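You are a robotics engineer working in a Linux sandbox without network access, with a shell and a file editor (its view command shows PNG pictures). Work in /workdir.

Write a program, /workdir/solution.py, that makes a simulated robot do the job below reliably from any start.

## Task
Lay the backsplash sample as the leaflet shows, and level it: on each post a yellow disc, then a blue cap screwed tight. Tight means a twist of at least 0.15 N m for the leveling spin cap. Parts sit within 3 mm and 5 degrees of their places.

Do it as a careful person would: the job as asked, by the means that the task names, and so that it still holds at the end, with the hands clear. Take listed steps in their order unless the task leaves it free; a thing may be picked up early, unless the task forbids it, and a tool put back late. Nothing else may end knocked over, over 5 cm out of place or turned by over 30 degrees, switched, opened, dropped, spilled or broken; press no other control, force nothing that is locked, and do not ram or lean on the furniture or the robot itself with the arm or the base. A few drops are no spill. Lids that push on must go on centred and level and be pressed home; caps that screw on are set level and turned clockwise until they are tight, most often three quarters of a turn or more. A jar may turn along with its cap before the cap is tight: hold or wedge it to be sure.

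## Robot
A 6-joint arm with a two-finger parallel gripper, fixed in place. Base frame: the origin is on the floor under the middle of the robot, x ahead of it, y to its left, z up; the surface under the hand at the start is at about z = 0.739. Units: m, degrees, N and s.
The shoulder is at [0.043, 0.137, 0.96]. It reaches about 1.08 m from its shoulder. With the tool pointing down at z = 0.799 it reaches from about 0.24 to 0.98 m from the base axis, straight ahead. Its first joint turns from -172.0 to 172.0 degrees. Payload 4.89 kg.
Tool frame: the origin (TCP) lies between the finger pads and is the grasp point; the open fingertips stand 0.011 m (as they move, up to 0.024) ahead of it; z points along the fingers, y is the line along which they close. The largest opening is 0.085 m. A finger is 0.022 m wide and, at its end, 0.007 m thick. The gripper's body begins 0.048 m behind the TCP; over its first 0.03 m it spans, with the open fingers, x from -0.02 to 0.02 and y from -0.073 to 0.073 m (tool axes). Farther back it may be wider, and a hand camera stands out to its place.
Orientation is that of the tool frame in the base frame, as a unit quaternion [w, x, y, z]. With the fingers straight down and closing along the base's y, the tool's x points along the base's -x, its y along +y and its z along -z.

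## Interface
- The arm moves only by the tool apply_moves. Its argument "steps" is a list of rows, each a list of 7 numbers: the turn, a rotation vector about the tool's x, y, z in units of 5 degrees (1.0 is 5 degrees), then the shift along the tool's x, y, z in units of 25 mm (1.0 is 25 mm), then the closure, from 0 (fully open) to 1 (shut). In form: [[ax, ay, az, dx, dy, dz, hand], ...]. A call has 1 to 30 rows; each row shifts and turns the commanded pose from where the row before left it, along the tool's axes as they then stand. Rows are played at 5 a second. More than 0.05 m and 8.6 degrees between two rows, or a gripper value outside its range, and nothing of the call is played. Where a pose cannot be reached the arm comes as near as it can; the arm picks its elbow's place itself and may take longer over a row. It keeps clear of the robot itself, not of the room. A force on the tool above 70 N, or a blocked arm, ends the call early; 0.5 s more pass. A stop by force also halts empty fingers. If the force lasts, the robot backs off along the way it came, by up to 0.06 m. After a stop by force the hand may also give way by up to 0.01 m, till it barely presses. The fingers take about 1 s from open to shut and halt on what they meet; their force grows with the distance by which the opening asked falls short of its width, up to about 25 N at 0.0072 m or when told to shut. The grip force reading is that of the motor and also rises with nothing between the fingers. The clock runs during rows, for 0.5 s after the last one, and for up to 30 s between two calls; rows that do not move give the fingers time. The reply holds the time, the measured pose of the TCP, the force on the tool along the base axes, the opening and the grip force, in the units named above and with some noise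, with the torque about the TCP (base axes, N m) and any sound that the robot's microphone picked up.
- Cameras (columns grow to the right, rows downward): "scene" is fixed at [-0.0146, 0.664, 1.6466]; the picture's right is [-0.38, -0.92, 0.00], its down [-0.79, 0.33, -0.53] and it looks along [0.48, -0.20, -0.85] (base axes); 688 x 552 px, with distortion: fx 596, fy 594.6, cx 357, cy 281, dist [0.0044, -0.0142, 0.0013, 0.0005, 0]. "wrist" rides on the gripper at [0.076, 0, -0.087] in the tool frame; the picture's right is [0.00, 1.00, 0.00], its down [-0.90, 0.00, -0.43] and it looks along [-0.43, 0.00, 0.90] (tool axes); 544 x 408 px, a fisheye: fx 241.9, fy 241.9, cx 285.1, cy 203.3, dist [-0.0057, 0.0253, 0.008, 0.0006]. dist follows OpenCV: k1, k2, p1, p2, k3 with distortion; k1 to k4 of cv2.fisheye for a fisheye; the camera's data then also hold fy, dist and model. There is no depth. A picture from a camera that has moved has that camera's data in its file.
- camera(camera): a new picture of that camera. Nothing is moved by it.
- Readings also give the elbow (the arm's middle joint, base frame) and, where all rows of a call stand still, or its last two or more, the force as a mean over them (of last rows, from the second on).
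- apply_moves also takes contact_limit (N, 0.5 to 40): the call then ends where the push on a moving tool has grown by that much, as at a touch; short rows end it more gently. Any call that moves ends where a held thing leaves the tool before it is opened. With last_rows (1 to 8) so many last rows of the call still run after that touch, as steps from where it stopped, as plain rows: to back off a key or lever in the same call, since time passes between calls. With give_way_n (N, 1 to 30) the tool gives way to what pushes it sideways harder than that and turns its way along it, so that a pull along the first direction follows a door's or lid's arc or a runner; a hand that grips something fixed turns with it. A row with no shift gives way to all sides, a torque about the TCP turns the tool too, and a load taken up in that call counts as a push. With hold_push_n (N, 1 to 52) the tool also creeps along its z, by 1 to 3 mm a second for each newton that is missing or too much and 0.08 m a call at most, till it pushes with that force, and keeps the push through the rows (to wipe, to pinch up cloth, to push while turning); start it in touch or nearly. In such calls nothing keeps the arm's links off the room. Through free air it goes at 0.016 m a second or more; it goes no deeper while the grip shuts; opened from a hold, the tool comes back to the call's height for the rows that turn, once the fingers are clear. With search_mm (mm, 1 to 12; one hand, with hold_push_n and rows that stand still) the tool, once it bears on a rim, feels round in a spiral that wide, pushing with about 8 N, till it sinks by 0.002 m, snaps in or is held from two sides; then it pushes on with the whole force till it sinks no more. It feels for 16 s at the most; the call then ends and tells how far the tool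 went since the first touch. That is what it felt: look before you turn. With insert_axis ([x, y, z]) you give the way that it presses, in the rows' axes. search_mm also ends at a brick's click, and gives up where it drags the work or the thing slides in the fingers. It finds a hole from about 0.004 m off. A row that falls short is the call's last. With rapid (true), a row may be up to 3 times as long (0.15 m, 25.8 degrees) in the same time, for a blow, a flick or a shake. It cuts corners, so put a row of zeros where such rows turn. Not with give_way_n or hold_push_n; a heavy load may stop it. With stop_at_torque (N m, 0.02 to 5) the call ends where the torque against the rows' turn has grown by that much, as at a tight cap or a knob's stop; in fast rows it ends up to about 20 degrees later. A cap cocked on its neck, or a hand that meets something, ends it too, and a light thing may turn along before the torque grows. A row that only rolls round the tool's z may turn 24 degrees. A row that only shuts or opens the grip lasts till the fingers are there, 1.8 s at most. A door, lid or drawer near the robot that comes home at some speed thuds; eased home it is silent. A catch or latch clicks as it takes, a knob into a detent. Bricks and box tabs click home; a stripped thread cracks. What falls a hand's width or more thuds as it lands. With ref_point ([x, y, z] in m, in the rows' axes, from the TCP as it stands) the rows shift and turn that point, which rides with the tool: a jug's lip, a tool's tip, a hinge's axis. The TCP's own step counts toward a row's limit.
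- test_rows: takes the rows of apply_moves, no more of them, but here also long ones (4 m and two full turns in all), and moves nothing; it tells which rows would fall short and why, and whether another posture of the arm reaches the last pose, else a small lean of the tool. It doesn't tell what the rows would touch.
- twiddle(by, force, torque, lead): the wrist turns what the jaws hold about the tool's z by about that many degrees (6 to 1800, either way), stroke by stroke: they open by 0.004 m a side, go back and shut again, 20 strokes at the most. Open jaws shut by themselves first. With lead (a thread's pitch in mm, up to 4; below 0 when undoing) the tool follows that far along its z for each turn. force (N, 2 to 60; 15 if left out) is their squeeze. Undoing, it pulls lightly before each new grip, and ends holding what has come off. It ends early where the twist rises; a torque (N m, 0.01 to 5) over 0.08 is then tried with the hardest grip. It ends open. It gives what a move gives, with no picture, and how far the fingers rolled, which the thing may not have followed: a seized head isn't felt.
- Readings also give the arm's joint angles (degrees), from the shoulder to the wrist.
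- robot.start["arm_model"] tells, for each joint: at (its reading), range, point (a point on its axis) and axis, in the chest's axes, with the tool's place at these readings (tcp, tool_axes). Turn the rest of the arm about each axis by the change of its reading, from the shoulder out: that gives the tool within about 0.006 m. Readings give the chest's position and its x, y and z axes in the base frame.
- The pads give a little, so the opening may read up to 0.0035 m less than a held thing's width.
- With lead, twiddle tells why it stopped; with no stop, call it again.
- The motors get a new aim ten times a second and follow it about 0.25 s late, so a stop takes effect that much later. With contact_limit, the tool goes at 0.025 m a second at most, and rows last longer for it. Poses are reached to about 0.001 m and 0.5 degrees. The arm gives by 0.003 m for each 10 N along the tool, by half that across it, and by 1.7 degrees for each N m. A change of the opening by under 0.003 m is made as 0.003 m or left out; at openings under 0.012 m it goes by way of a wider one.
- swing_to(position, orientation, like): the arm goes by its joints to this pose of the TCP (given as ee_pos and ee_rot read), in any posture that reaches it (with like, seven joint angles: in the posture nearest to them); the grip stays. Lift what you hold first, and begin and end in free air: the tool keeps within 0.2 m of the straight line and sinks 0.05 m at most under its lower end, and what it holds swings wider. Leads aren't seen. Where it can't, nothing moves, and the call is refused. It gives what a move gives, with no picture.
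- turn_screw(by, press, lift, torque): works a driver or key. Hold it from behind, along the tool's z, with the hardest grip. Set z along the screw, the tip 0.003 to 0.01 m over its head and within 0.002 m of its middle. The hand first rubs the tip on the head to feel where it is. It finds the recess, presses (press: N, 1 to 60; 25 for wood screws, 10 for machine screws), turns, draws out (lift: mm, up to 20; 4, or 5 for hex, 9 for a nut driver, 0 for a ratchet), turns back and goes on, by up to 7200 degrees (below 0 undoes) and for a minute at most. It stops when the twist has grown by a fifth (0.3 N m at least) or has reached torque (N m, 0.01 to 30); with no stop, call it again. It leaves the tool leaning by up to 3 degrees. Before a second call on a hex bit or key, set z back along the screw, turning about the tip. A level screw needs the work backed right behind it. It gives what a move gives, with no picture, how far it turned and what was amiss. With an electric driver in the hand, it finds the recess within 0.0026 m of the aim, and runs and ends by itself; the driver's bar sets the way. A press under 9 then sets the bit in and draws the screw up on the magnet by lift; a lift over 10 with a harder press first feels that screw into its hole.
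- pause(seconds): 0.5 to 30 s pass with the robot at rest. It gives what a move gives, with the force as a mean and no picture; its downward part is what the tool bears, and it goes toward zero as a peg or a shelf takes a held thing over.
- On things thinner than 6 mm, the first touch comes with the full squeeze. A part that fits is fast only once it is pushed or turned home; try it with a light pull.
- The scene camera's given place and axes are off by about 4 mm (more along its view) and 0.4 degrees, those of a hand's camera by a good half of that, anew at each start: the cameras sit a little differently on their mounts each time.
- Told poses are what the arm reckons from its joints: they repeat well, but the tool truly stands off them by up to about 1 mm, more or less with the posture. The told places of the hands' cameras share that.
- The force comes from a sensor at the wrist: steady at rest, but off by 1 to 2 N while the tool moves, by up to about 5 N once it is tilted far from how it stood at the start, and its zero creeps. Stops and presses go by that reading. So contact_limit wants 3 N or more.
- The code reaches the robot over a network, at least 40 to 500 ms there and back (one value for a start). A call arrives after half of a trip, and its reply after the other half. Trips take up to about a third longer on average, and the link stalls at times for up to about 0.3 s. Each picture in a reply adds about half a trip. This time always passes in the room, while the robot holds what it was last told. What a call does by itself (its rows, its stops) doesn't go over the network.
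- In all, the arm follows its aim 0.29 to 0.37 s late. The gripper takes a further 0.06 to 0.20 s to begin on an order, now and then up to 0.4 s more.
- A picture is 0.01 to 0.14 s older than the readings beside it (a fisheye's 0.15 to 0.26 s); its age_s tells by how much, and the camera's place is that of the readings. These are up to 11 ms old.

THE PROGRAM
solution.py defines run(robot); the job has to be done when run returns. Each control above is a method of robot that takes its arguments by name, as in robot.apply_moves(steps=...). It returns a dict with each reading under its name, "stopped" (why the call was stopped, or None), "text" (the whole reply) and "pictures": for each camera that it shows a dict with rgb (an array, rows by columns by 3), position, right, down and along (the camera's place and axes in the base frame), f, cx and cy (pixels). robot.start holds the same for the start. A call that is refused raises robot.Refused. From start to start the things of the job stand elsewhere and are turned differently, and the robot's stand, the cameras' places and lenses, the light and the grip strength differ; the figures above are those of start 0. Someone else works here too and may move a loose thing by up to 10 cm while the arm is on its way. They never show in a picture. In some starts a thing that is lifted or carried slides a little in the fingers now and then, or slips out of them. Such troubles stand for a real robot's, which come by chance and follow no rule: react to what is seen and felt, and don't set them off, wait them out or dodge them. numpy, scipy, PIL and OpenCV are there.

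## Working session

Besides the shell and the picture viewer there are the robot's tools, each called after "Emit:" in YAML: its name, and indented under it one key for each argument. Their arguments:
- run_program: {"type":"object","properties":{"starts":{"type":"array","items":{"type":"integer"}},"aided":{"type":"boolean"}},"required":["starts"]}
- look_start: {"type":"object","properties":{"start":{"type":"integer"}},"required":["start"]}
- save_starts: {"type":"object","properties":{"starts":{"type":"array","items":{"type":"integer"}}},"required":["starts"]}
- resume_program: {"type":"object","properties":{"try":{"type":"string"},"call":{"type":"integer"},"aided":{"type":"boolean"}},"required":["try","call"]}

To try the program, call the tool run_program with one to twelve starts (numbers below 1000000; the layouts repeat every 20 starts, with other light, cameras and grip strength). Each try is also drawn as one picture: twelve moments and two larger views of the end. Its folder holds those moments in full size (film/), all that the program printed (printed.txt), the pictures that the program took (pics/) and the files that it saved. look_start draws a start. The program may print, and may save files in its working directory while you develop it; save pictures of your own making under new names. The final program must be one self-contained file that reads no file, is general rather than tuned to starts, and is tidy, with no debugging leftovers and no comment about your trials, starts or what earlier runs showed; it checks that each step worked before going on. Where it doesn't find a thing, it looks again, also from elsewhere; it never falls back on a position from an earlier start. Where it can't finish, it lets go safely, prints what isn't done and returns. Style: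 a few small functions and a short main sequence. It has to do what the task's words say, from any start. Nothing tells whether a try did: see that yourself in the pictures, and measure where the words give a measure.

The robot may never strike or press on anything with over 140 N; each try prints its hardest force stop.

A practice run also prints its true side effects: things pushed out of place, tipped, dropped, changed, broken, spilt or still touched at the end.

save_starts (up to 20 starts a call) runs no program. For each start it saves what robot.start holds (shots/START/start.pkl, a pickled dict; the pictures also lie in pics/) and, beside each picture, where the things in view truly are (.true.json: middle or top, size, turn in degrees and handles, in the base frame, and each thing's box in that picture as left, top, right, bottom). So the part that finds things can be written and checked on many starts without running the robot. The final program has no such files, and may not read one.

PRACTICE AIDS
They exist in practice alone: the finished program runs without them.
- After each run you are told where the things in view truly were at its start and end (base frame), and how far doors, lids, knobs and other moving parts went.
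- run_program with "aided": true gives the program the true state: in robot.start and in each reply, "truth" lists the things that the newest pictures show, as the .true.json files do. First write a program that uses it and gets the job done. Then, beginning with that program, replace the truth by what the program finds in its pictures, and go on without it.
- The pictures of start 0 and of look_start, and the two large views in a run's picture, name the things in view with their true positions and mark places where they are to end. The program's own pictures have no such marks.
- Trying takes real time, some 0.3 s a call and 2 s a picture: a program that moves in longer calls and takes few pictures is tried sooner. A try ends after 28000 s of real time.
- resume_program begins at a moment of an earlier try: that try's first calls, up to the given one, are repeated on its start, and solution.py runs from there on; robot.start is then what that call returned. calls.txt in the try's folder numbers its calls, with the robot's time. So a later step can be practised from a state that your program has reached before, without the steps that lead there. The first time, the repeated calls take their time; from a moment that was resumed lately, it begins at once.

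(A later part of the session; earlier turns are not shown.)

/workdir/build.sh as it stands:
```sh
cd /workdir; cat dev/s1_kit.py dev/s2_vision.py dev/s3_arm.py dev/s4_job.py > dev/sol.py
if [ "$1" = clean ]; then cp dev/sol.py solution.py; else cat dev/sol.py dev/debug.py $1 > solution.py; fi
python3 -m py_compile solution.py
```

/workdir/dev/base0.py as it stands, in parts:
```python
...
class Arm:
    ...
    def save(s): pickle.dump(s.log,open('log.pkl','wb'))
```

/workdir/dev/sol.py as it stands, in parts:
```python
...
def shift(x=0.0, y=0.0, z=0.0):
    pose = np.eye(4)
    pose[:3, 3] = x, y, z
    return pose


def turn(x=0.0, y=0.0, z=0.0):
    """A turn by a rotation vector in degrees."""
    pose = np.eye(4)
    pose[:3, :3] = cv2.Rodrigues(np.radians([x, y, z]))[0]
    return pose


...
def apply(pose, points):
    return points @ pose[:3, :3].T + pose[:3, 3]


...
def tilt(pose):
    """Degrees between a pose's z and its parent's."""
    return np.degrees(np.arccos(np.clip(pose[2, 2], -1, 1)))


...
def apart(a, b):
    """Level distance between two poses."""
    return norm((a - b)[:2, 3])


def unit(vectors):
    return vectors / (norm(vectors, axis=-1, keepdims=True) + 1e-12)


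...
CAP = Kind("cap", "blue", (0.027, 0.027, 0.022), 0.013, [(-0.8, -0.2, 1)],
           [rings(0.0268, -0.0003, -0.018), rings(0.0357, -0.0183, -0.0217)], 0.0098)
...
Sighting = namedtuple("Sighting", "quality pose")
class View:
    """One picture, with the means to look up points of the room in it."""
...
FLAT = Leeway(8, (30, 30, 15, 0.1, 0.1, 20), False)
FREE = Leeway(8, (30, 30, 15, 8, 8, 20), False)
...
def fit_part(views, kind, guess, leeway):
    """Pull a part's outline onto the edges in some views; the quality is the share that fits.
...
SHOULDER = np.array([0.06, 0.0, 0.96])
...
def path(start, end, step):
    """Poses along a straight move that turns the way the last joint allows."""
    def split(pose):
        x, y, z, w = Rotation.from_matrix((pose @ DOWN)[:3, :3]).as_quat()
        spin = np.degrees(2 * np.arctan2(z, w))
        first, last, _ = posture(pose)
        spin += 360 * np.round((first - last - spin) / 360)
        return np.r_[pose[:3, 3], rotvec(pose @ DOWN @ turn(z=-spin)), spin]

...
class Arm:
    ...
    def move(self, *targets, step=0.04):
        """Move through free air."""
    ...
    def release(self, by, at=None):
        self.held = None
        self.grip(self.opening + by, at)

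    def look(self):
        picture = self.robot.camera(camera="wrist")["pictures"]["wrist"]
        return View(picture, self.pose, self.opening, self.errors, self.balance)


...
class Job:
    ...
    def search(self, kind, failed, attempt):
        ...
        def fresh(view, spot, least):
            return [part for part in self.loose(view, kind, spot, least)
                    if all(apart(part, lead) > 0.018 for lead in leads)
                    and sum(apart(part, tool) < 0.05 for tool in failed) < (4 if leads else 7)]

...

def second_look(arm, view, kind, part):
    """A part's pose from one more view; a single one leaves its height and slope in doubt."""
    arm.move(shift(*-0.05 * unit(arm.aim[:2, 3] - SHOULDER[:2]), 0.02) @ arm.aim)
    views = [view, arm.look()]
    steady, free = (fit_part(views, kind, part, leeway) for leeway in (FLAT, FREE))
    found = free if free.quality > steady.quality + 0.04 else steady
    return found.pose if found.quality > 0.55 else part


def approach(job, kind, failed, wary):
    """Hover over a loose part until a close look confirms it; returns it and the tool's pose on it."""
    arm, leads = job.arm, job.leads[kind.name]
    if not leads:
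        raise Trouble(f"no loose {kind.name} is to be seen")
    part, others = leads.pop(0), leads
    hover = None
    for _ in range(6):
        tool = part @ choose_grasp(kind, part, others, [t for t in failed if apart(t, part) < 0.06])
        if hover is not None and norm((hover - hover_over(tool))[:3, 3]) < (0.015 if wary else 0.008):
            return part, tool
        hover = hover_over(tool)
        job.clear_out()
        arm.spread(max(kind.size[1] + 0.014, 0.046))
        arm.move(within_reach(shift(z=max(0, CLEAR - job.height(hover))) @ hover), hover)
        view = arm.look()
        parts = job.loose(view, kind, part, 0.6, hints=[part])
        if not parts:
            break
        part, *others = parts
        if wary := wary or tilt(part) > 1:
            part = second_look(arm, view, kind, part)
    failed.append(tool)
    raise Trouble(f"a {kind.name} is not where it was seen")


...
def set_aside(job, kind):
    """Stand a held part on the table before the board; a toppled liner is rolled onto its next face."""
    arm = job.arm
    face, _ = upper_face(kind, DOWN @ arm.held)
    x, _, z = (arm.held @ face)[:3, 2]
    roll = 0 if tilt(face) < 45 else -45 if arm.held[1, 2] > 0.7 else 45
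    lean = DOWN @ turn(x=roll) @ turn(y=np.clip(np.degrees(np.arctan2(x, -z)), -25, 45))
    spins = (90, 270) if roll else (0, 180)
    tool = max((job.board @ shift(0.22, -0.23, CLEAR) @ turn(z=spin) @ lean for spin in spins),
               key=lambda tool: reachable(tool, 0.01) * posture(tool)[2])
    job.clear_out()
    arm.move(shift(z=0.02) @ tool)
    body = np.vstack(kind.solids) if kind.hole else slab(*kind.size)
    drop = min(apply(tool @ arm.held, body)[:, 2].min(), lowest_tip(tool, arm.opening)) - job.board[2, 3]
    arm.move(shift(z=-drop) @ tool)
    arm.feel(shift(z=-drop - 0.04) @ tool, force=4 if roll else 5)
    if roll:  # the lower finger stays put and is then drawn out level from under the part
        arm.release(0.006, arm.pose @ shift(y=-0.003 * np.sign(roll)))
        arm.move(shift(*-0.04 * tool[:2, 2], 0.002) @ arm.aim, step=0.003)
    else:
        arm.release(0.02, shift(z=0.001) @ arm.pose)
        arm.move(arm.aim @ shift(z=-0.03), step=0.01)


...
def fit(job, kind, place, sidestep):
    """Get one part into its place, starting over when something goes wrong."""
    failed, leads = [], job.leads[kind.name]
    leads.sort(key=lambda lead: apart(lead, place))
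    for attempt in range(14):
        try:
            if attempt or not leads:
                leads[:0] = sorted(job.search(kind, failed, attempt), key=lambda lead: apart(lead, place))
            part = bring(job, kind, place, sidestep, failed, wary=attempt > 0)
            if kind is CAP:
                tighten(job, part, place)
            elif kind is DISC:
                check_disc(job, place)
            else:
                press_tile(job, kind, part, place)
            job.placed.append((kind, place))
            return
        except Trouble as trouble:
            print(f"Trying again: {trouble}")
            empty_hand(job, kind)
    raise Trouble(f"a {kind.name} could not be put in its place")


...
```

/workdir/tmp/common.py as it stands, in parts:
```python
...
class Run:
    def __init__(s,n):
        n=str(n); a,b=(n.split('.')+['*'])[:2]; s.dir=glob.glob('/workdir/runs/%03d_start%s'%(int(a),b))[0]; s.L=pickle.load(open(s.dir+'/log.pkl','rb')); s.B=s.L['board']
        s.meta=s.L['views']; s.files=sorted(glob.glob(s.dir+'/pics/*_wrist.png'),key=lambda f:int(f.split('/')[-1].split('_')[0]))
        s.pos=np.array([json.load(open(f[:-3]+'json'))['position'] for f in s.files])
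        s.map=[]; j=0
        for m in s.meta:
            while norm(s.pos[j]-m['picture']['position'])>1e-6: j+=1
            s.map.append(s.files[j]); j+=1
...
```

```bash
cd /workdir && python3 - <<'EOF'
s=open('dev/s4_job.py').read()
old=s[s.index('def second_look'):s.index('def approach')]
new='''def second_look(arm, view, kind, part):
    """A part's pose from one more view; a single one leaves its height, slope and way up in doubt."""
    arm.move(shift(*-0.05 * unit(arm.aim[:2, 3] - SHOULDER[:2]), 0.02) @ arm.aim)
    views, best = [view, arm.look()], Sighting(0.51, part)
    flange = shift(*(part @ shift(z=-0.02))[:3, 3])
    either_way = [flange @ turn(y=way) @ shift(z=0.02) for way in (0, 180) if kind is CAP]
    for guess, leeway in product([part] + either_way, (FLAT, FREE)):
        found = fit_part(views, kind, guess, leeway)
        best = found if found.quality > best.quality + 0.04 else best
    return best.pose


'''
s=s.replace(old,new)
s=s.replace("-45 if arm.held[1, 2] > 0.7 else 45","-51 if arm.held[1, 2] > 0.7 else 51")
s=s.replace('''    if roll:  # the lower finger stays put and is then drawn out level from under the part
        arm.release(0.006, arm.pose @ shift(y=-0.003 * np.sign(roll)))
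''','''    if roll:  # the liner leans on the lower finger, which is drawn out level from under it
        arm.release(0.004, arm.pose)
''')
s=s.replace("< (4 if leads else 7)]","< (4 if leads else 12)]").replace("for attempt in range(14):","for attempt in range(18):")
open('dev/s4_job.py','w').write(s)
EOF
sh build.sh; cat > tmp/ev6.py <<'EOF'
import pickle,sys,glob
sys.path.insert(0,'dev')
from sol import *
from PIL import Image
np.set_printoptions(precision=1,suppress=True)
n=bad=0
for d in sorted(glob.glob('runs/020*')+glob.glob('runs/01[56]*')):
    L=pickle.load(open(d+'/log.pkl','rb')); fs=sorted(glob.glob(d+'/pics/*wrist.png'),key=lambda f:int(f.split('/')[-1].split('_')[0])); off=len(fs)-len(L['views'])
    def V(i):
        v=L['views'][i]; return View(dict(v['picture'],rgb=np.array(Image.open(fs[i+off]).convert('RGB'))),v['tool'],v['opening'],L['errors'],L['balance'])
    for i,v in enumerate(L['views']):
        if 'second_look' in v['where'] and v['kind']=='cap':
            prev=L['views'][i-1]; F=[f for f in prev['fits'] if f[2]>.6]
            if not F: continue
            part=min(F,key=lambda f:apart(f[3],prev['fits'][0][1]))[3]
            class A:
                aim=np.eye(4); move=lambda s,*a:0; look=lambda s:V(i)
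            r=second_look(A(),V(i-1),CAP,part); c=apply(r,np.array([0,0,-.011]))
            T=[t for t in v['truth'] if 'cap' in t['name'] and norm(t['centre']-c)<.03]
            if not T: continue
            n+=1; e=(c-T[0]['centre'])*1000
            if norm(e)>2.5 or abs(tilt(r)-T[0]['tilt'])>4: bad+=1; print(d[5:],i,round(tilt(part)),round(tilt(r)),T[0]['tilt'],e)
print(n,bad)
EOF
python3 tmp/ev6.py
```

```text
016_start30 75 81 81 104 [ 1.1 -0.9  4.3]
016_start30 79 82 82 104 [ 1.6 -1.   5.4]
016_start30 83 108 108 104 [ 0.5 -0.4  5.2]
016_start8 65 104 104 105 [ 2.  -0.3  3.3]
020_start10 158 23 23 27 [-0.4  0.4  3.4]
020_start10 177 12 12 180 [ 2.4 -2.1 17.4]
020_start15 137 111 111 105 [-0.1  0.2  2.4]
94 7
```

```bash
cd /workdir && sh build.sh clean && cp solution.py bak/clean_v1.py && wc -l solution.py && python3 -m pyflakes solution.py
```

```text
1127 solution.py
python3.13: No module named pyflakes
```

Emit:
run_program:
  starts: [100,101,102,103,104,105,106,107,108,109]

```text
start 100: the program ran to its end; ended at 1003 s after 508 calls; force stops 0; side effects: none; picture: runs/021_start100/film.png
truly, at the start (base frame, m): slim white tile middle [0.312, 0.521, 0.757], turned -52.0 degrees; slim white tile middle [0.658, 0.081, 0.757], turned -52.0 degrees; green half tile middle [0.765, 0.203, 0.757], turned -52.0 degrees; slim green tile middle [0.375, 0.57, 0.757], turned -52.0 degrees; green half tile middle [0.828, 0.252, 0.757], turned -52.0 degrees; slim white tile middle [0.438, 0.62, 0.757], turned -52.0 degrees; slim white tile middle [0.721, 0.13, 0.757], turned -52.0 degrees; brown liner tile middle [0.489, 0.66, 0.76], turned -52.0 degrees; brown liner tile middle [0.528, 0.691, 0.76], turned -52.0 degrees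; glaze shield disc middle [0.247, 0.628, 0.754], turned -52.0 degrees; glaze shield disc middle [0.306, 0.675, 0.754], turned -52.0 degrees; glaze shield disc middle [0.365, 0.721, 0.754], turned -52.0 degrees; glaze shield disc middle [0.423, 0.767, 0.754], turned -52.0 degrees; leveling spin cap middle [0.746, -0.028, 0.755], turned 134.0 degrees; leveling spin cap middle [0.916, 0.117, 0.755], turned -36.0 degrees; leveling spin cap middle [0.901, 0.209, 0.755], turned -12.0 degrees
truly, at the end (base frame, m): slim white tile middle [0.451, 0.372, 0.761], turned -52.0 degrees; slim white tile middle [0.546, 0.252, 0.761], turned -52.0 degrees; green half tile middle [0.469, 0.434, 0.761], turned -52.0 degrees; slim green tile middle [0.54, 0.345, 0.761], turned -52.0 degrees; green half tile middle [0.611, 0.255, 0.761], turned -52.0 degrees; slim white tile middle [0.534, 0.438, 0.761], turned -52.0 degrees; slim white tile middle [0.629, 0.317, 0.761], turned -52.0 degrees; brown liner tile middle [0.565, 0.461, 0.764], turned -52.0 degrees; brown liner tile middle [0.659, 0.34, 0.764], turned -52.0 degrees; glaze shield disc middle [0.448, 0.418, 0.768], turned -42.0 degrees; glaze shield disc middle [0.537, 0.391, 0.768], turned -42.0 degrees; glaze shield disc middle [0.543, 0.298, 0.768], turned -42.0 degrees; glaze shield disc middle [0.632, 0.271, 0.768], turned -42.0 degrees; leveling spin cap middle [0.543, 0.298, 0.781], turned -148.0 degrees; leveling spin cap middle [0.538, 0.391, 0.781], turned 27.0 degrees; leveling spin cap middle [0.632, 0.271, 0.781], turned 49.0 degrees
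The sample is laid and its caps are tight.

start 101: the program ran to its end; ended at 1054 s after 610 calls; force stops 0; side effects: none; picture: runs/021_start101/film.png
truly, at the start (base frame, m): slim white tile middle [0.339, 0.47, 0.77], turned -50.0 degrees; slim white tile middle [0.698, 0.039, 0.77], turned -50.0 degrees; green half tile middle [0.801, 0.164, 0.77], turned -50.0 degrees; slim green tile middle [0.401, 0.521, 0.77], turned -50.0 degrees; green half tile middle [0.863, 0.216, 0.77], turned -50.0 degrees; slim white tile middle [0.462, 0.572, 0.77], turned -50.0 degrees; slim white tile middle [0.759, 0.09, 0.77], turned -50.0 degrees; brown liner tile middle [0.512, 0.613, 0.773], turned -50.0 degrees; brown liner tile middle [0.551, 0.645, 0.773], turned -50.0 degrees; glaze shield disc middle [0.271, 0.575, 0.767], turned -50.0 degrees; glaze shield disc middle [0.329, 0.623, 0.767], turned -50.0 degrees; glaze shield disc middle [0.386, 0.671, 0.767], turned -50.0 degrees; glaze shield disc middle [0.444, 0.719, 0.767], turned -50.0 degrees; leveling spin cap middle [0.791, -0.034, 0.768], turned -21.0 degrees; leveling spin cap middle [0.949, 0.212, 0.765], turned -132.0 degrees; leveling spin cap middle [0.909, 0.021, 0.768], turned 162.0 degrees
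truly, at the end (base frame, m): slim white tile middle [0.483, 0.324, 0.774], turned -50.0 degrees; slim white tile middle [0.581, 0.206, 0.774], turned -50.0 degrees; green half tile middle [0.499, 0.387, 0.774], turned -50.0 degrees; slim green tile middle [0.572, 0.299, 0.774], turned -50.0 degrees; green half tile middle [0.646, 0.21, 0.774], turned -51.0 degrees; slim white tile middle [0.564, 0.391, 0.774], turned -50.0 degrees; slim white tile middle [0.662, 0.274, 0.774], turned -50.0 degrees; brown liner tile middle [0.638, 0.327, 0.787], turned -72.0 degrees; brown liner tile middle [0.52, 0.022, 0.753], turned 130.0 degrees; glaze shield disc middle [0.271, 0.575, 0.767], turned -50.0 degrees; glaze shield disc middle [0.329, 0.623, 0.767], turned -50.0 degrees; glaze shield disc middle [0.386, 0.671, 0.767], turned -50.0 degrees; glaze shield disc middle [0.444, 0.719, 0.767], turned -50.0 degrees; leveling spin cap middle [0.791, -0.034, 0.768], turned -21.0 degrees; leveling spin cap middle [0.949, 0.212, 0.765], turned -132.0 degrees; leveling spin cap middle [0.909, 0.021, 0.768], turned 162.0 degrees
Trying again: a part slipped out of the fingers
Trying again: the liner is not in the fingers as it should be
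Trying again: a liner is not where it was seen
Trying again: a liner would not go into its pocket
Trying again: a liner is not where it was seen
Trying again: a liner is not where it was seen
Trying again: a liner would not go into its pocket
Trying again: a liner is not where it was seen
Trying again: a liner would not go into its pocket
Trying again: a liner would not go into its pocket
Trying again: a liner would not go into its pocket
Trying again: a liner is not where it was seen
Trying again: a liner is not where it was seen
Trying again: a liner would not go into its pocket
Trying again: a liner would not go into its pocket
Trying again: a liner is not where it was seen
Trying again: a liner would not go into its pocket
Trying again: a liner would not go into its pocket
Stopped: a liner could not be put in its place. Not in place: liner, liner, disc, disc, disc, disc, cap, cap, cap, cap.

start 102: the program ran to its end; ended at 1141 s after 536 calls; force stops 0; side effects: none; picture: runs/021_start102/film.png
truly, at the start (base frame, m): slim white tile middle [0.533, 0.158, 0.77], turned -97.0 degrees; slim white tile middle [0.468, -0.398, 0.77], turned -97.0 degrees; green half tile middle [0.63, -0.387, 0.77], turned -97.0 degrees; slim green tile middle [0.612, 0.149, 0.77], turned -97.0 degrees; green half tile middle [0.71, -0.396, 0.77], turned -97.0 degrees; slim white tile middle [0.692, 0.14, 0.77], turned -97.0 degrees; slim white tile middle [0.547, -0.407, 0.77], turned -97.0 degrees; brown liner tile middle [0.756, 0.132, 0.772], turned -97.0 degrees; brown liner tile middle [0.806, 0.127, 0.772], turned -97.0 degrees; glaze shield disc middle [0.562, 0.281, 0.767], turned -97.0 degrees; glaze shield disc middle [0.637, 0.272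, 0.767], turned -97.0 degrees; glaze shield disc middle [0.711, 0.263, 0.767], turned -97.0 degrees; glaze shield disc middle [0.786, 0.255, 0.767], turned -97.0 degrees; leveling spin cap middle [0.421, -0.554, 0.764], turned 65.0 degrees; leveling spin cap middle [0.642, -0.482, 0.768], turned -112.0 degrees; leveling spin cap middle [0.744, -0.509, 0.768], turned 71.0 degrees
truly, at the end (base frame, m): slim white tile middle [0.526, -0.046, 0.774], turned -97.0 degrees; slim white tile middle [0.508, -0.197, 0.774], turned -97.0 degrees; green half tile middle [0.583, -0.014, 0.774], turned -97.0 degrees; slim green tile middle [0.569, -0.128, 0.774], turned -97.0 degrees; green half tile middle [0.557, -0.241, 0.774], turned -97.0 degrees; slim white tile middle [0.631, -0.058, 0.774], turned -97.0 degrees; slim white tile middle [0.614, -0.21, 0.774], turned -97.0 degrees; brown liner tile middle [0.669, -0.062, 0.776], turned -97.0 degrees; brown liner tile middle [0.652, -0.214, 0.776], turned -97.0 degrees; glaze shield disc middle [0.557, -0.01, 0.781], turned -87.0 degrees; glaze shield disc middle [0.602, -0.093, 0.781], turned -87.0 degrees; glaze shield disc middle [0.539, -0.163, 0.781], turned -87.0 degrees; glaze shield disc middle [0.583, -0.245, 0.781], turned -82.0 degrees; leveling spin cap middle [0.601, -0.093, 0.794], turned 148.0 degrees; leveling spin cap middle [0.557, -0.01, 0.794], turned -50.0 degrees; leveling spin cap middle [0.583, -0.245, 0.794], turned 133.0 degrees
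Trying again: a part slipped out of the fingers
Trying again: a cap needs a straighter grip
The sample is laid and its caps are tight.

start 103: the program ran to its end; ended at 886 s after 469 calls; force stops 0; side effects: none; picture: runs/021_start103/film.png
truly, at the start (base frame, m): slim white tile middle [0.303, 0.498, 0.766], turned -51.0 degrees; slim white tile middle [0.658, 0.065, 0.766], turned -51.0 degrees; green half tile middle [0.762, 0.19, 0.766], turned -51.0 degrees; slim green tile middle [0.364, 0.549, 0.766], turned -51.0 degrees; green half tile middle [0.824, 0.24, 0.766], turned -51.0 degrees; slim white tile middle [0.426, 0.599, 0.766], turned -51.0 degrees; slim white tile middle [0.72, 0.116, 0.766], turned -51.0 degrees; brown liner tile middle [0.477, 0.641, 0.769], turned -51.0 degrees; brown liner tile middle [0.515, 0.672, 0.769], turned -51.0 degrees; glaze shield disc middle [0.235, 0.604, 0.763], turned -51.0 degrees; glaze shield disc middle [0.293, 0.652, 0.763], turned -51.0 degrees; glaze shield disc middle [0.351, 0.699, 0.763], turned -51.0 degrees; glaze shield disc middle [0.409, 0.747, 0.763], turned -51.0 degrees; leveling spin cap middle [0.774, -0.046, 0.76], turned -78.0 degrees; leveling spin cap middle [0.837, 0.056, 0.764], turned -32.0 degrees; leveling spin cap middle [0.864, 0.157, 0.764], turned 84.0 degrees
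truly, at the end (base frame, m): slim white tile middle [0.445, 0.351, 0.77], turned -50.0 degrees; slim white tile middle [0.543, 0.233, 0.77], turned -51.0 degrees; green half tile middle [0.462, 0.414, 0.77], turned -51.0 degrees; slim green tile middle [0.535, 0.326, 0.77], turned -51.0 degrees; green half tile middle [0.607, 0.237, 0.77], turned -51.0 degrees; slim white tile middle [0.527, 0.418, 0.77], turned -51.0 degrees; slim white tile middle [0.624, 0.3, 0.77], turned -51.0 degrees; brown liner tile middle [0.556, 0.443, 0.773], turned -51.0 degrees; brown liner tile middle [0.654, 0.325, 0.773], turned -51.0 degrees; glaze shield disc middle [0.442, 0.398, 0.777], turned -39.0 degrees; glaze shield disc middle [0.531, 0.371, 0.777], turned -40.0 degrees; glaze shield disc middle [0.538, 0.279, 0.777], turned -41.0 degrees; glaze shield disc middle [0.628, 0.253, 0.777], turned -40.0 degrees; leveling spin cap middle [0.628, 0.254, 0.79], turned 8.0 degrees; leveling spin cap middle [0.531, 0.372, 0.79], turned 33.0 degrees; leveling spin cap middle [0.441, 0.398, 0.79], turned 147.0 degrees
The sample is laid and its caps are tight.

start 104: the program ran to its end; ended at 1238 s after 526 calls; force stops 0; side effects: none; picture: runs/021_start104/film.png
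truly, at the start (base frame, m): slim white tile middle [0.357, 0.585, 0.774], turned -49.0 degrees; slim white tile middle [0.727, 0.165, 0.774], turned -49.0 degrees; green half tile middle [0.827, 0.293, 0.774], turned -49.0 degrees; slim green tile middle [0.417, 0.638, 0.774], turned -49.0 degrees; green half tile middle [0.887, 0.346, 0.774], turned -49.0 degrees; slim white tile middle [0.477, 0.691, 0.774], turned -49.0 degrees; slim white tile middle [0.787, 0.217, 0.774], turned -49.0 degrees; brown liner tile middle [0.526, 0.734, 0.777], turned -49.0 degrees; brown liner tile middle [0.564, 0.767, 0.777], turned -49.0 degrees; glaze shield disc middle [0.286, 0.689, 0.771], turned -49.0 degrees; glaze shield disc middle [0.342, 0.738, 0.771], turned -49.0 degrees; glaze shield disc middle [0.398, 0.788, 0.771], turned -49.0 degrees; glaze shield disc middle [0.455, 0.837, 0.771], turned -49.0 degrees; leveling spin cap middle [0.736, 0.027, 0.76], turned -14.0 degrees; leveling spin cap middle [0.902, 0.237, 0.772], turned 28.0 degrees; leveling spin cap middle [0.972, 0.288, 0.772], turned -102.0 degrees
truly, at the end (base frame, m): slim white tile middle [0.504, 0.444, 0.778], turned -49.0 degrees; slim white tile middle [0.605, 0.329, 0.778], turned -48.0 degrees; green half tile middle [0.519, 0.507, 0.778], turned -48.0 degrees; slim green tile middle [0.594, 0.421, 0.778], turned -48.0 degrees; green half tile middle [0.67, 0.335, 0.778], turned -48.0 degrees; slim white tile middle [0.583, 0.514, 0.778], turned -49.0 degrees; slim white tile middle [0.685, 0.399, 0.778], turned -48.0 degrees; brown liner tile middle [0.612, 0.539, 0.781], turned -48.0 degrees; brown liner tile middle [0.714, 0.424, 0.781], turned -49.0 degrees; glaze shield disc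 middle [0.499, 0.49, 0.785], turned -35.0 degrees; glaze shield disc middle [0.589, 0.468, 0.785], turned -35.0 degrees; glaze shield disc middle [0.599, 0.375, 0.785], turned -35.0 degrees; glaze shield disc middle [0.69, 0.353, 0.785], turned -64.0 degrees; leveling spin cap middle [0.6, 0.375, 0.798], turned 68.0 degrees; leveling spin cap middle [0.499, 0.49, 0.798], turned 93.0 degrees; leveling spin cap middle [0.589, 0.467, 0.798], turned 97.0 degrees
Trying again: a cap needs a straighter grip
Trying again: a cap needs a straighter grip
The sample is laid and its caps are tight.

start 105: the program ran to its end; ended at 917 s after 505 calls; force stops 0; side effects: none; picture: runs/021_start105/film.png
truly, at the start (base frame, m): slim white tile middle [0.124, 0.575, 0.772], turned -40.0 degrees; slim white tile middle [0.552, 0.214, 0.772], turned -40.0 degrees; green half tile middle [0.632, 0.356, 0.772], turned -40.0 degrees; slim green tile middle [0.176, 0.637, 0.772], turned -40.0 degrees; green half tile middle [0.684, 0.417, 0.772], turned -40.0 degrees; slim white tile middle [0.227, 0.698, 0.772], turned -40.0 degrees; slim white tile middle [0.603, 0.275, 0.772], turned -40.0 degrees; brown liner tile middle [0.269, 0.747, 0.774], turned -40.0 degrees; brown liner tile middle [0.301, 0.786, 0.774], turned -40.0 degrees; glaze shield disc middle [0.038, 0.668, 0.769], turned -40.0 degrees; glaze shield disc middle [0.086, 0.725, 0.769], turned -40.0 degrees; glaze shield disc middle [0.135, 0.782, 0.769], turned -40.0 degrees; glaze shield disc middle [0.183, 0.839, 0.769], turned -40.0 degrees; leveling spin cap middle [0.637, 0.114, 0.77], turned -13.0 degrees; leveling spin cap middle [0.705, 0.202, 0.77], turned -40.0 degrees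; leveling spin cap middle [0.783, 0.289, 0.77], turned -153.0 degrees
truly, at the end (base frame, m): slim white tile middle [0.29, 0.458, 0.776], turned -40.0 degrees; slim white tile middle [0.407, 0.359, 0.776], turned -40.0 degrees; green half tile middle [0.295, 0.523, 0.776], turned -40.0 degrees; slim green tile middle [0.383, 0.449, 0.776], turned -40.0 degrees; green half tile middle [0.471, 0.375, 0.776], turned -40.0 degrees; slim white tile middle [0.359, 0.539, 0.776], turned -40.0 degrees; slim white tile middle [0.476, 0.44, 0.776], turned -40.0 degrees; brown liner tile middle [0.383, 0.568, 0.778], turned -40.0 degrees; brown liner tile middle [0.5, 0.469, 0.778], turned -40.0 degrees; glaze shield disc middle [0.278, 0.503, 0.783], turned -34.0 degrees; glaze shield disc middle [0.371, 0.493, 0.783], turned -35.0 degrees; glaze shield disc middle [0.395, 0.404, 0.783], turned -24.0 degrees; glaze shield disc middle [0.488, 0.395, 0.783], turned -35.0 degrees; leveling spin cap middle [0.395, 0.404, 0.796], turned 63.0 degrees; leveling spin cap middle [0.278, 0.502, 0.796], turned 51.0 degrees; leveling spin cap middle [0.371, 0.493, 0.796], turned -95.0 degrees
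Trying again: a part slipped out of the fingers
Trying again: a part slipped out of the fingers
The sample is laid and its caps are tight.

start 106: the program ran to its end; ended at 904 s after 470 calls; force stops 0; side effects: none; picture: runs/021_start106/film.png
truly, at the start (base frame, m): slim white tile middle [0.194, 0.569, 0.757], turned -45.0 degrees; slim white tile middle [0.593, 0.175, 0.757], turned -45.0 degrees; green half tile middle [0.684, 0.31, 0.757], turned -45.0 degrees; slim green tile middle [0.25, 0.626, 0.757], turned -45.0 degrees; green half tile middle [0.74, 0.367, 0.757], turned -45.0 degrees; slim white tile middle [0.306, 0.683, 0.757], turned -45.0 degrees; slim white tile middle [0.649, 0.232, 0.757], turned -45.0 degrees; brown liner tile middle [0.352, 0.729, 0.76], turned -45.0 degrees; brown liner tile middle [0.387, 0.764, 0.76], turned -45.0 degrees; glaze shield disc middle [0.116, 0.667, 0.754], turned -45.0 degrees; glaze shield disc middle [0.168, 0.721, 0.754], turned -45.0 degrees; glaze shield disc middle [0.221, 0.774, 0.754], turned -45.0 degrees; glaze shield disc middle [0.274, 0.827, 0.754], turned -45.0 degrees; leveling spin cap middle [0.585, 0.073, 0.743], turned 50.0 degrees; leveling spin cap middle [0.754, 0.174, 0.755], turned 144.0 degrees; leveling spin cap middle [0.767, 0.288, 0.755], turned 29.0 degrees
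truly, at the end (base frame, m): slim white tile middle [0.351, 0.439, 0.761], turned -45.0 degrees; slim white tile middle [0.46, 0.331, 0.761], turned -44.0 degrees; green half tile middle [0.361, 0.503, 0.761], turned -45.0 degrees; slim green tile middle [0.443, 0.422, 0.761], turned -44.0 degrees; green half tile middle [0.525, 0.342, 0.761], turned -45.0 degrees; slim white tile middle [0.426, 0.514, 0.761], turned -45.0 degrees; slim white tile middle [0.535, 0.406, 0.761], turned -45.0 degrees; brown liner tile middle [0.452, 0.541, 0.764], turned -45.0 degrees; brown liner tile middle [0.561, 0.434, 0.764], turned -45.0 degrees; glaze shield disc middle [0.342, 0.484, 0.768], turned -45.0 degrees; glaze shield disc middle [0.435, 0.469, 0.768], turned -44.0 degrees; glaze shield disc middle [0.452, 0.377, 0.768], turned -45.0 degrees; glaze shield disc middle [0.543, 0.361, 0.768], turned -30.0 degrees; leveling spin cap middle [0.543, 0.361, 0.781], turned 120.0 degrees; leveling spin cap middle [0.434, 0.468, 0.781], turned -146.0 degrees; leveling spin cap middle [0.342, 0.485, 0.781], turned 85.0 degrees
The sample is laid and its caps are tight.

start 107: the program ran to its end; ended at 1068 s after 562 calls; force stops 0; side effects: none; picture: runs/021_start107/film.png
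truly, at the start (base frame, m): slim white tile middle [0.263, 0.606, 0.773], turned -39.0 degrees; slim white tile middle [0.699, 0.255, 0.773], turned -39.0 degrees; green half tile middle [0.776, 0.398, 0.773], turned -39.0 degrees; slim green tile middle [0.313, 0.669, 0.773], turned -39.0 degrees; green half tile middle [0.826, 0.461, 0.773], turned -39.0 degrees; slim white tile middle [0.363, 0.731, 0.773], turned -39.0 degrees; slim white tile middle [0.749, 0.317, 0.773], turned -39.0 degrees; brown liner tile middle [0.404, 0.781, 0.776], turned -39.0 degrees; brown liner tile middle [0.435, 0.82, 0.776], turned -39.0 degrees; glaze shield disc middle [0.175, 0.696, 0.77], turned -39.0 degrees; glaze shield disc middle [0.222, 0.755, 0.77], turned -39.0 degrees; glaze shield disc middle [0.269, 0.813, 0.77], turned -39.0 degrees; glaze shield disc middle [0.316, 0.872, 0.77], turned -39.0 degrees; leveling spin cap middle [0.829, 0.217, 0.771], turned 69.0 degrees; leveling spin cap middle [0.868, 0.391, 0.771], turned -11.0 degrees; leveling spin cap middle [0.921, 0.315, 0.771], turned -66.0 degrees
truly, at the end (base frame, m): slim white tile middle [0.432, 0.492, 0.777], turned -39.0 degrees; slim white tile middle [0.551, 0.396, 0.777], turned -39.0 degrees; green half tile middle [0.435, 0.557, 0.777], turned -39.0 degrees; slim green tile middle [0.525, 0.486, 0.777], turned -39.0 degrees; green half tile middle [0.614, 0.414, 0.777], turned -39.0 degrees; slim white tile middle [0.499, 0.575, 0.777], turned -39.0 degrees; slim white tile middle [0.618, 0.479, 0.777], turned -39.0 degrees; brown liner tile middle [0.522, 0.605, 0.78], turned -39.0 degrees; brown liner tile middle [0.642, 0.508, 0.78], turned -39.0 degrees; glaze shield disc middle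 [0.419, 0.537, 0.784], turned -32.0 degrees; glaze shield disc middle [0.512, 0.53, 0.784], turned -34.0 degrees; glaze shield disc middle [0.631, 0.434, 0.784], turned -21.0 degrees; glaze shield disc middle [0.538, 0.441, 0.784], turned -20.0 degrees; leveling spin cap middle [0.512, 0.53, 0.797], turned 145.0 degrees; leveling spin cap middle [0.419, 0.537, 0.797], turned 53.0 degrees; leveling spin cap middle [0.538, 0.441, 0.797], turned -2.0 degrees
Trying again: a part slipped out of the fingers
Trying again: a part slipped out of the fingers
Trying again: a part slipped out of the fingers
Trying again: a part slipped out of the fingers
Trying again: a cap needs a straighter grip
The sample is laid and its caps are tight.

start 108: the program ran to its end; ended at 1128 s after 574 calls; force stops 0; side effects: none; picture: runs/021_start108/film.png
truly, at the start (base frame, m): slim white tile middle [0.087, 0.597, 0.772], turned -39.0 degrees; slim white tile middle [0.524, 0.247, 0.772], turned -39.0 degrees; green half tile middle [0.601, 0.391, 0.772], turned -39.0 degrees; slim green tile middle [0.137, 0.66, 0.772], turned -39.0 degrees; green half tile middle [0.651, 0.453, 0.772], turned -39.0 degrees; slim white tile middle [0.187, 0.722, 0.772], turned -39.0 degrees; slim white tile middle [0.574, 0.31, 0.772], turned -39.0 degrees; brown liner tile middle [0.228, 0.773, 0.774], turned -39.0 degrees; brown liner tile middle [0.259, 0.812, 0.774], turned -39.0 degrees; glaze shield disc middle [-0.001, 0.687, 0.769], turned -39.0 degrees; glaze shield disc middle [0.046, 0.746, 0.769], turned -39.0 degrees; glaze shield disc middle [0.092, 0.804, 0.769], turned -39.0 degrees; glaze shield disc middle [0.139, 0.863, 0.769], turned -39.0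 degrees; leveling spin cap middle [0.614, 0.109, 0.764], turned -83.0 degrees; leveling spin cap middle [0.708, 0.376, 0.77], turned -121.0 degrees; leveling spin cap middle [0.835, 0.386, 0.765], turned 103.0 degrees
truly, at the end (base frame, m): slim white tile middle [0.256, 0.484, 0.776], turned -39.0 degrees; slim white tile middle [0.375, 0.388, 0.776], turned -39.0 degrees; green half tile middle [0.259, 0.549, 0.776], turned -39.0 degrees; slim green tile middle [0.349, 0.477, 0.776], turned -39.0 degrees; green half tile middle [0.439, 0.406, 0.776], turned -39.0 degrees; slim white tile middle [0.322, 0.567, 0.776], turned -39.0 degrees; slim white tile middle [0.442, 0.471, 0.776], turned -39.0 degrees; brown liner tile middle [0.346, 0.596, 0.778], turned -39.0 degrees; brown liner tile middle [0.465, 0.501, 0.778], turned -39.0 degrees; glaze shield disc middle [0.242, 0.528, 0.783], turned -49.0 degrees; glaze shield disc middle [0.335, 0.522, 0.783], turned -33.0 degrees; glaze shield disc middle [0.361, 0.433, 0.783], turned -32.0 degrees; glaze shield disc middle [0.455, 0.425, 0.783], turned -32.0 degrees; leveling spin cap middle [0.362, 0.433, 0.796], turned 55.0 degrees; leveling spin cap middle [0.243, 0.528, 0.796], turned -59.0 degrees; leveling spin cap middle [0.455, 0.426, 0.795], turned -87.0 degrees
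Trying again: a part slipped out of the fingers
Trying again: a part slipped out of the fingers
Trying again: a cap needs a straighter grip
Trying again: a cap needs a straighter grip
Trying again: a cap would not screw down
The sample is laid and its caps are tight.

start 109: the program ran to its end; ended at 1092 s after 536 calls; force stops 0; side effects: none; picture: runs/021_start109/film.png
truly, at the start (base frame, m): slim white tile middle [0.291, 0.649, 0.765], turned -49.0 degrees; slim white tile middle [0.66, 0.227, 0.765], turned -49.0 degrees; green half tile middle [0.761, 0.355, 0.765], turned -49.0 degrees; slim green tile middle [0.351, 0.702, 0.765], turned -49.0 degrees; green half tile middle [0.821, 0.408, 0.765], turned -49.0 degrees; slim white tile middle [0.412, 0.754, 0.765], turned -49.0 degrees; slim white tile middle [0.72, 0.28, 0.765], turned -49.0 degrees; brown liner tile middle [0.46, 0.797, 0.767], turned -49.0 degrees; brown liner tile middle [0.498, 0.83, 0.767], turned -49.0 degrees; glaze shield disc middle [0.22, 0.753, 0.762], turned -49.0 degrees; glaze shield disc middle [0.277, 0.802, 0.762], turned -49.0 degrees; glaze shield disc middle [0.333, 0.852, 0.762], turned -49.0 degrees; glaze shield disc middle [0.389, 0.901, 0.762], turned -49.0 degrees; leveling spin cap middle [0.725, 0.112, 0.763], turned 171.0 degrees; leveling spin cap middle [0.835, 0.309, 0.763], turned -47.0 degrees; leveling spin cap middle [0.945, 0.31, 0.763], turned 144.0 degrees
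truly, at the end (base frame, m): slim white tile middle [0.438, 0.507, 0.769], turned -49.0 degrees; slim white tile middle [0.539, 0.392, 0.769], turned -49.0 degrees; green half tile middle [0.452, 0.571, 0.769], turned -49.0 degrees; slim green tile middle [0.528, 0.485, 0.769], turned -49.0 degrees; green half tile middle [0.604, 0.399, 0.769], turned -49.0 degrees; slim white tile middle [0.517, 0.577, 0.769], turned -49.0 degrees; slim white tile middle [0.618, 0.462, 0.769], turned -48.0 degrees; brown liner tile middle [0.546, 0.602, 0.771], turned -49.0 degrees; brown liner tile middle [0.647, 0.487, 0.771], turned -49.0 degrees; glaze shield disc middle [0.433, 0.554, 0.776], turned -54.0 degrees; glaze shield disc middle [0.523, 0.53, 0.776], turned -36.0 degrees; glaze shield disc middle [0.532, 0.438, 0.776], turned -33.0 degrees; glaze shield disc middle [0.625, 0.416, 0.776], turned -53.0 degrees; leveling spin cap middle [0.523, 0.531, 0.789], turned -126.0 degrees; leveling spin cap middle [0.432, 0.554, 0.789], turned 4.0 degrees; leveling spin cap middle [0.624, 0.416, 0.789], turned -4.0 degrees
Trying again: a part slipped out of the fingers
Trying again: a liner needs a straighter grip
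Trying again: a cap needs a straighter grip
The sample is laid and its caps are tight.
```

```bash
cd /workdir && ls runs/021_start101/pics/*.png | wc -l; sed -n '175,180p' runs/021_start101/calls.txt | cut -c1-200; ls runs/021_start101/pics/*.png | sed 's/.*\///; s/_wrist.png//' | tr '\n' ' ' | cut -c1-400; cat tmp/show.py | head -40; cat runs/021_start101/pics/$(ls runs/021_start101/pics | grep json | sed -n 40p) | tr -d ' \n' | cut -c1-600
```

```text
160
175 296.6 s apply_moves
176 298.3 s apply_moves
177 299.4 s apply_moves
178 301.4 s apply_moves
179 302.9 s apply_moves
180 303.0 s camera
000_scene.png 000 001_scene.png 002 004 008 011 015 019 022 026 028 031 034 042 046 061 070 074 086 095 098 113 121 124 135 142 146 158 166 170 183 191 194 204 212 216 218 221 228 233 235 237 240 242 244 246 249 251 258 262 267 271 280 282 284 286 289 291 293 297 299 301 303 306 308 310 312 315 317 319 321 325 327 334 338 342 347 355 357 359 363 365 367 369 372 374 382 386 390 394 403 405 407 409 
from common import *
# show.py scale cols [crop=..] [fits] run:view ...
S,cols=float(sys.argv[1]),int(sys.argv[2]); crop=None; ims=[]; R={}; fits=False
for a in sys.argv[3:]:
    if a.startswith('crop='): crop=[int(int(v)*S) for v in a[5:].split(',')]; continue
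    if a=='fits': fits=True; continue
    r,ii=a.split(':'); r=R.setdefault(r,None) or Run(r)
    for i in map(int,ii.split(',')):
        F=[(KINDS[f[0]],f[3]) for f in r.meta[i]['fits'] if f[2]>.45 and fits]
        im=paint(r.view(i),F,S)
        if crop: im=im[crop[1]:crop[3],crop[0]:crop[2]].copy()
        cv2.putText(im,'%s:%d'%(a.split(':')[0],i),(3,14),0,.5,(255,255,0),1); ims.append(im)
sheet(ims,cols)
{"position":[0.5367,0.5275,0.9341],"right":[0.7431,0.5948,0.3066],"down":[0.4601,-0.7869,0.4113],"along":[0.4859,-0.1646,-0.8584],"f":241.9,"cx":285.1,"cy":203.3,"fy":241.9,"dist":[-0.0057,0.0253,0.008,0.0006],"model":"fisheye","age_s":0.217}
```

```bash
cd /workdir && cat > tmp/sheet.py <<'EOF'
import sys,glob
from PIL import Image, ImageDraw
d=glob.glob('runs/%03d_start%s'%(int(sys.argv[1].split('.')[0]),sys.argv[1].split('.')[1]))[0]; sc=float(sys.argv[2]); cols=int(sys.argv[3])
fs=sorted(glob.glob(d+'/pics/*wrist.png'),key=lambda f:int(f.split('/')[-1].split('_')[0])); idx=[]
for a in sys.argv[4:]:
    idx+= list(range(int(a.split('-')[0]),int(a.split('-')[-1])+1))
w,h=int(544*sc),int(408*sc); W=Image.new('RGB',(w*cols,h*-(-len(idx)//cols)))
for k,i in enumerate(idx):
    m=Image.open(fs[i]).convert('RGB').resize((w,h)); ImageDraw.Draw(m).text((2,2),'%d %s'%(i,fs[i].split('/')[-1][:-10]),fill='yellow'); W.paste(m,(k%cols*w,k//cols*h))
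W.save('tmp/a.png')
EOF
python3 tmp/sheet.py 21.101 .55 5 31-55
```

```text
(no output)
```

View /workdir/tmp/a.png

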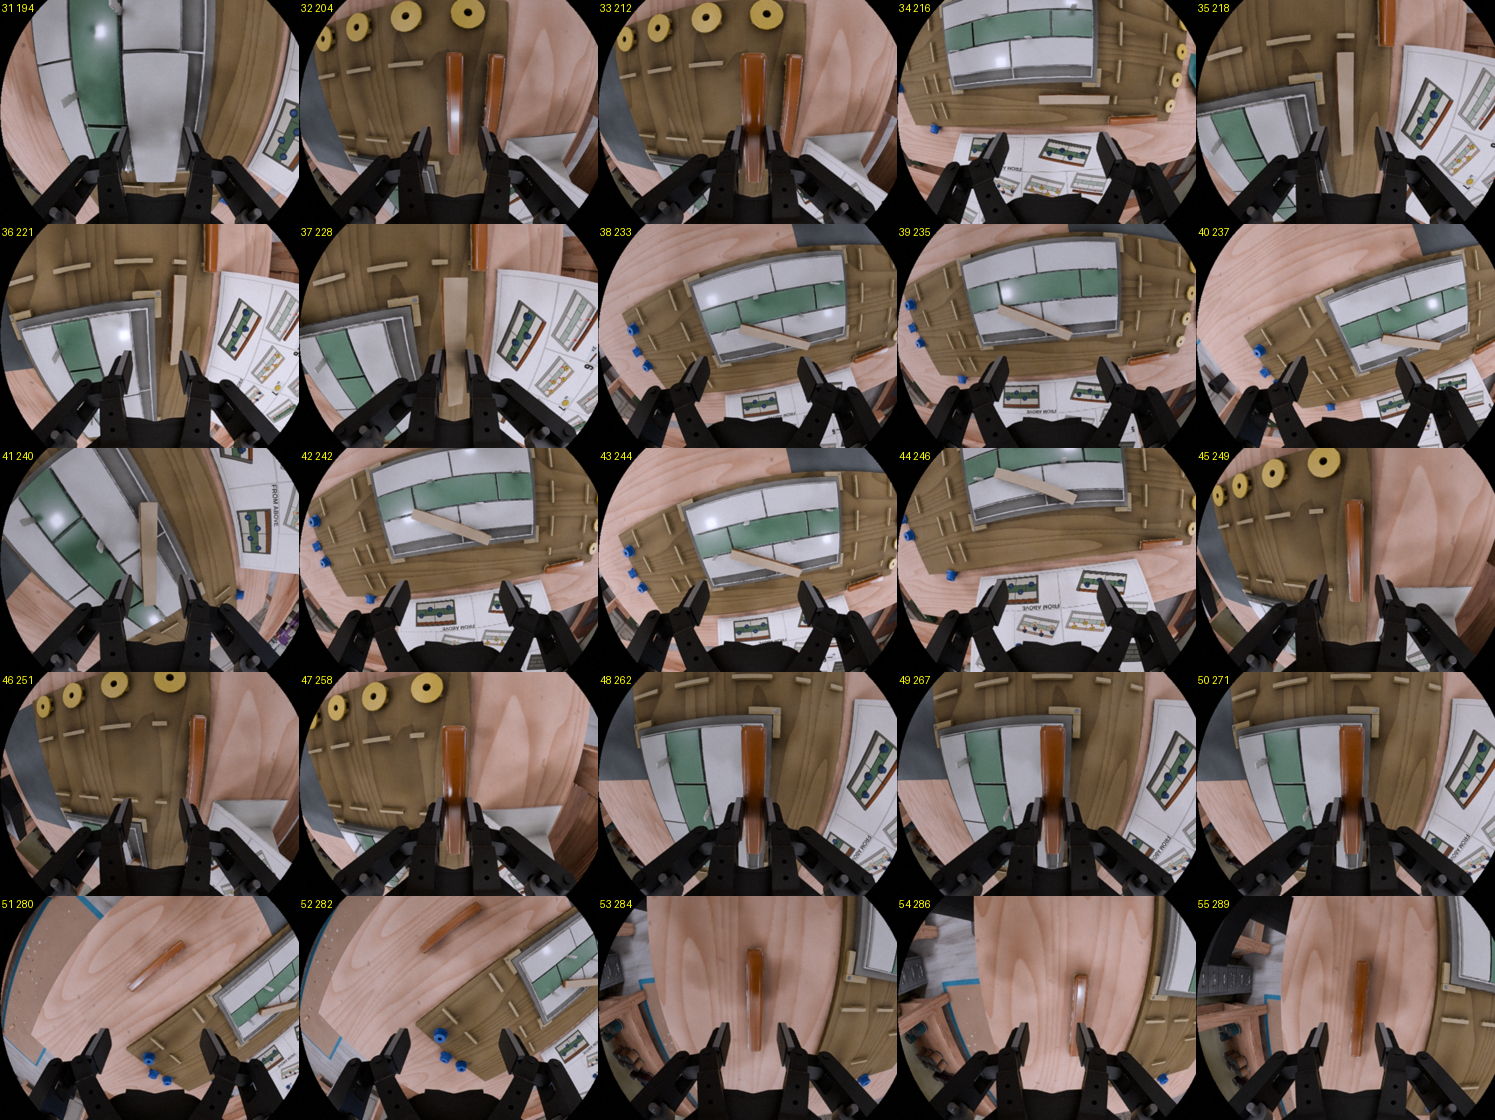

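```bash
cd /workdir && cat tmp/common.py; cat tmp/ev5.py; n=$(ls runs/021_start108/pics/*wrist.png | wc -l); python3 tmp/sheet.py 21.108 .5 6 $((n-24))-$((n-1))
```

```text
import sys,time,pickle; sys.path.insert(0,'/workdir/dev')
from sol import *
np.set_printoptions(precision=2, suppress=True, linewidth=220)
def V(l,**k):
    r=l['last']; T=shift(*r['ee_pos']); T[:3,:3]=Rotation.from_quat(np.roll(r['ee_rot'],-1)).as_matrix()
    return View(l['pictures']['wrist'],T,r['opening'],**k)
N={'white tile':'slim white tile','green tile':'slim green tile','half tile':'green half tile','liner':'brown liner tile','disc':'glaze shield disc','cap':'leveling spin cap'}
def calib():
    L=pickle.load(open('runs/003_start0/log.pkl','rb'))
    vs=[V(L[i]) for i in (0,3,6,1,9,12,15)]
    sc,B=match_board(vs[0],shift(.55,.35,.76),.28)
    f=fit_board(vs,fit_board(vs[:1],B).pose)
    return f.pose,dict(errors=vs[0].errors,balance=white_balance(vs[0],f.pose))
import glob,json
KINDS={k.name:k for k in (WHITE,GREEN,HALF,LINER,DISC,CAP)}
class Run:
    def __init__(s,n):
        n=str(n); a,b=(n.split('.')+['*'])[:2]; s.dir=glob.glob('/workdir/runs/%03d_start%s'%(int(a),b))[0]; s.L=pickle.load(open(s.dir+'/log.pkl','rb')); s.B=s.L['board']
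        s.meta=s.L['views']; s.files=sorted(glob.glob(s.dir+'/pics/*_wrist.png'),key=lambda f:int(f.split('/')[-1].split('_')[0]))
        s.pos=np.array([json.load(open(f[:-3]+'json'))['position'] for f in s.files])
        s.map=[]; j=0
        for m in s.meta:
            while norm(s.pos[j]-m['picture']['position'])>1e-6: j+=1
            s.map.append(s.files[j]); j+=1
    def view(s,i):
        m=s.meta[i]; return View(dict(m['picture'],rgb=cv2.imread(s.map[i])[:,:,::-1]),m['tool'],m['opening'],s.L['errors'],s.L['balance'])
def paint(v,fits=(),S=2,mask=False):
    im=v.rgb*(.6+.4*v.clear[...,None])+40*(1-v.clear[...,None]) if mask else v.rgb
    im=cv2.resize(np.clip(im,0,255).astype(np.uint8),None,fx=S,fy=S,interpolation=cv2.INTER_CUBIC)
    for kind,pose in fits:
        for u in v.pixels(apply(pose,outline(v,kind,pose)[0])): cv2.circle(im,np.round(u*S+(S-1)/2).astype(int),1,(255,0,255),-1)
    return im
def sheet(ims,cols,out='/workdir/tmp/a.png'):
    ims=list(ims)
    while len(ims)%cols: ims.append(0*ims[0])
    cv2.imwrite(out,np.vstack([np.hstack(ims[i:i+cols]) for i in range(0,len(ims),cols)])[:,:,::-1])
from common import *
import sol,os
from collections import defaultdict
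from multiprocessing import Pool
def one(n):
    r=Run(n); out=[]; j=Job.__new__(Job); j.board=r.B; f0=sol.fit_loose; got=[]
    def f(v,k,g): s=f0(v,k,g); got.append(s._replace(pose=s.pose@UPTURNED) if k is FOOT else s); return s
    sol.fit_loose=f
    for i,m in enumerate(r.meta):
        w=m['where'].split('/')[-1]
        if w not in('look_at','approach') or not m['truth'] or (n in('13.1','14.16','14.24') and i>90): continue
        v=r.view(i)
        for kind in ([KINDS[m['kind']]] if m['kind'] else KINDS.values()):
            if kind.name not in os.environ.get('K',kind.name): continue
            T=[t for t in m['truth'] if t['name']==N[kind.name]]; mid=lambda p:apply(p,np.array([0,0,-kind.size[2]/2]))
            j.placed=[(k,r.B@p) for k,p,_ in LEAFLET[:m.get('done',17)] if 'done' in m or k is kind and any(norm(t['centre']-mid(r.B@p))<.003 for t in T)]
            got.clear(); j.loose(v,kind,v.tool,.7); G=[s for s in got if j.may_be_loose(kind,s.pose)]
            for t in T:
                P=shift(*t['centre'])
                if apart(P,v.tool)<(.04 if w=='approach' else .17) and j.may_be_loose(kind,P) and v.shows(v.pixels(P[None,:3,3]))[0]:
                    out.append((kind.name,'true',w,'%s:%d'%(n,i),max([s.quality for s in G if norm(mid(s.pose)-t['centre'])<.02]+[0]),(inv(r.B)@P)[:3,3]*1000,t['tilt']))
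            for s in G:
                if s.quality>.5 and not any(norm(mid(s.pose)-t['centre'])<.035 for t in T): out.append((kind.name,'false',w,'%s:%d'%(n,i),s.quality,(inv(r.B)@s.pose)[:3,3]*1000,tilt(s.pose)))
    sol.fit_loose=f0
    return out
if __name__=='__main__':
    with Pool(2) as p: R=[x for o in p.map(one,sys.argv[1:],1) for x in o]
    for k in KINDS:
        T=sorted([x for x in R if x[:2]==(k,'true')],key=lambda x:x[4]); F=sorted([x for x in R if x[:2]==(k,'false') and not(k=='cap' and x[4]>.8)],key=lambda x:-x[4])
        if T: print(k,len(T),'mean %.2f'%np.mean([x[4] for x in T]),'low',' '.join('%s=%.2f'%(x[3],x[4]) for x in T[:8] if x[4]<.75),'| false %d'%sum(x[4]>.6 for x in F),' '.join('%s=%.2f@%d,%d,%d/%d'%(x[3],x[4],*x[5],x[6]) for x in F[:3]))
```

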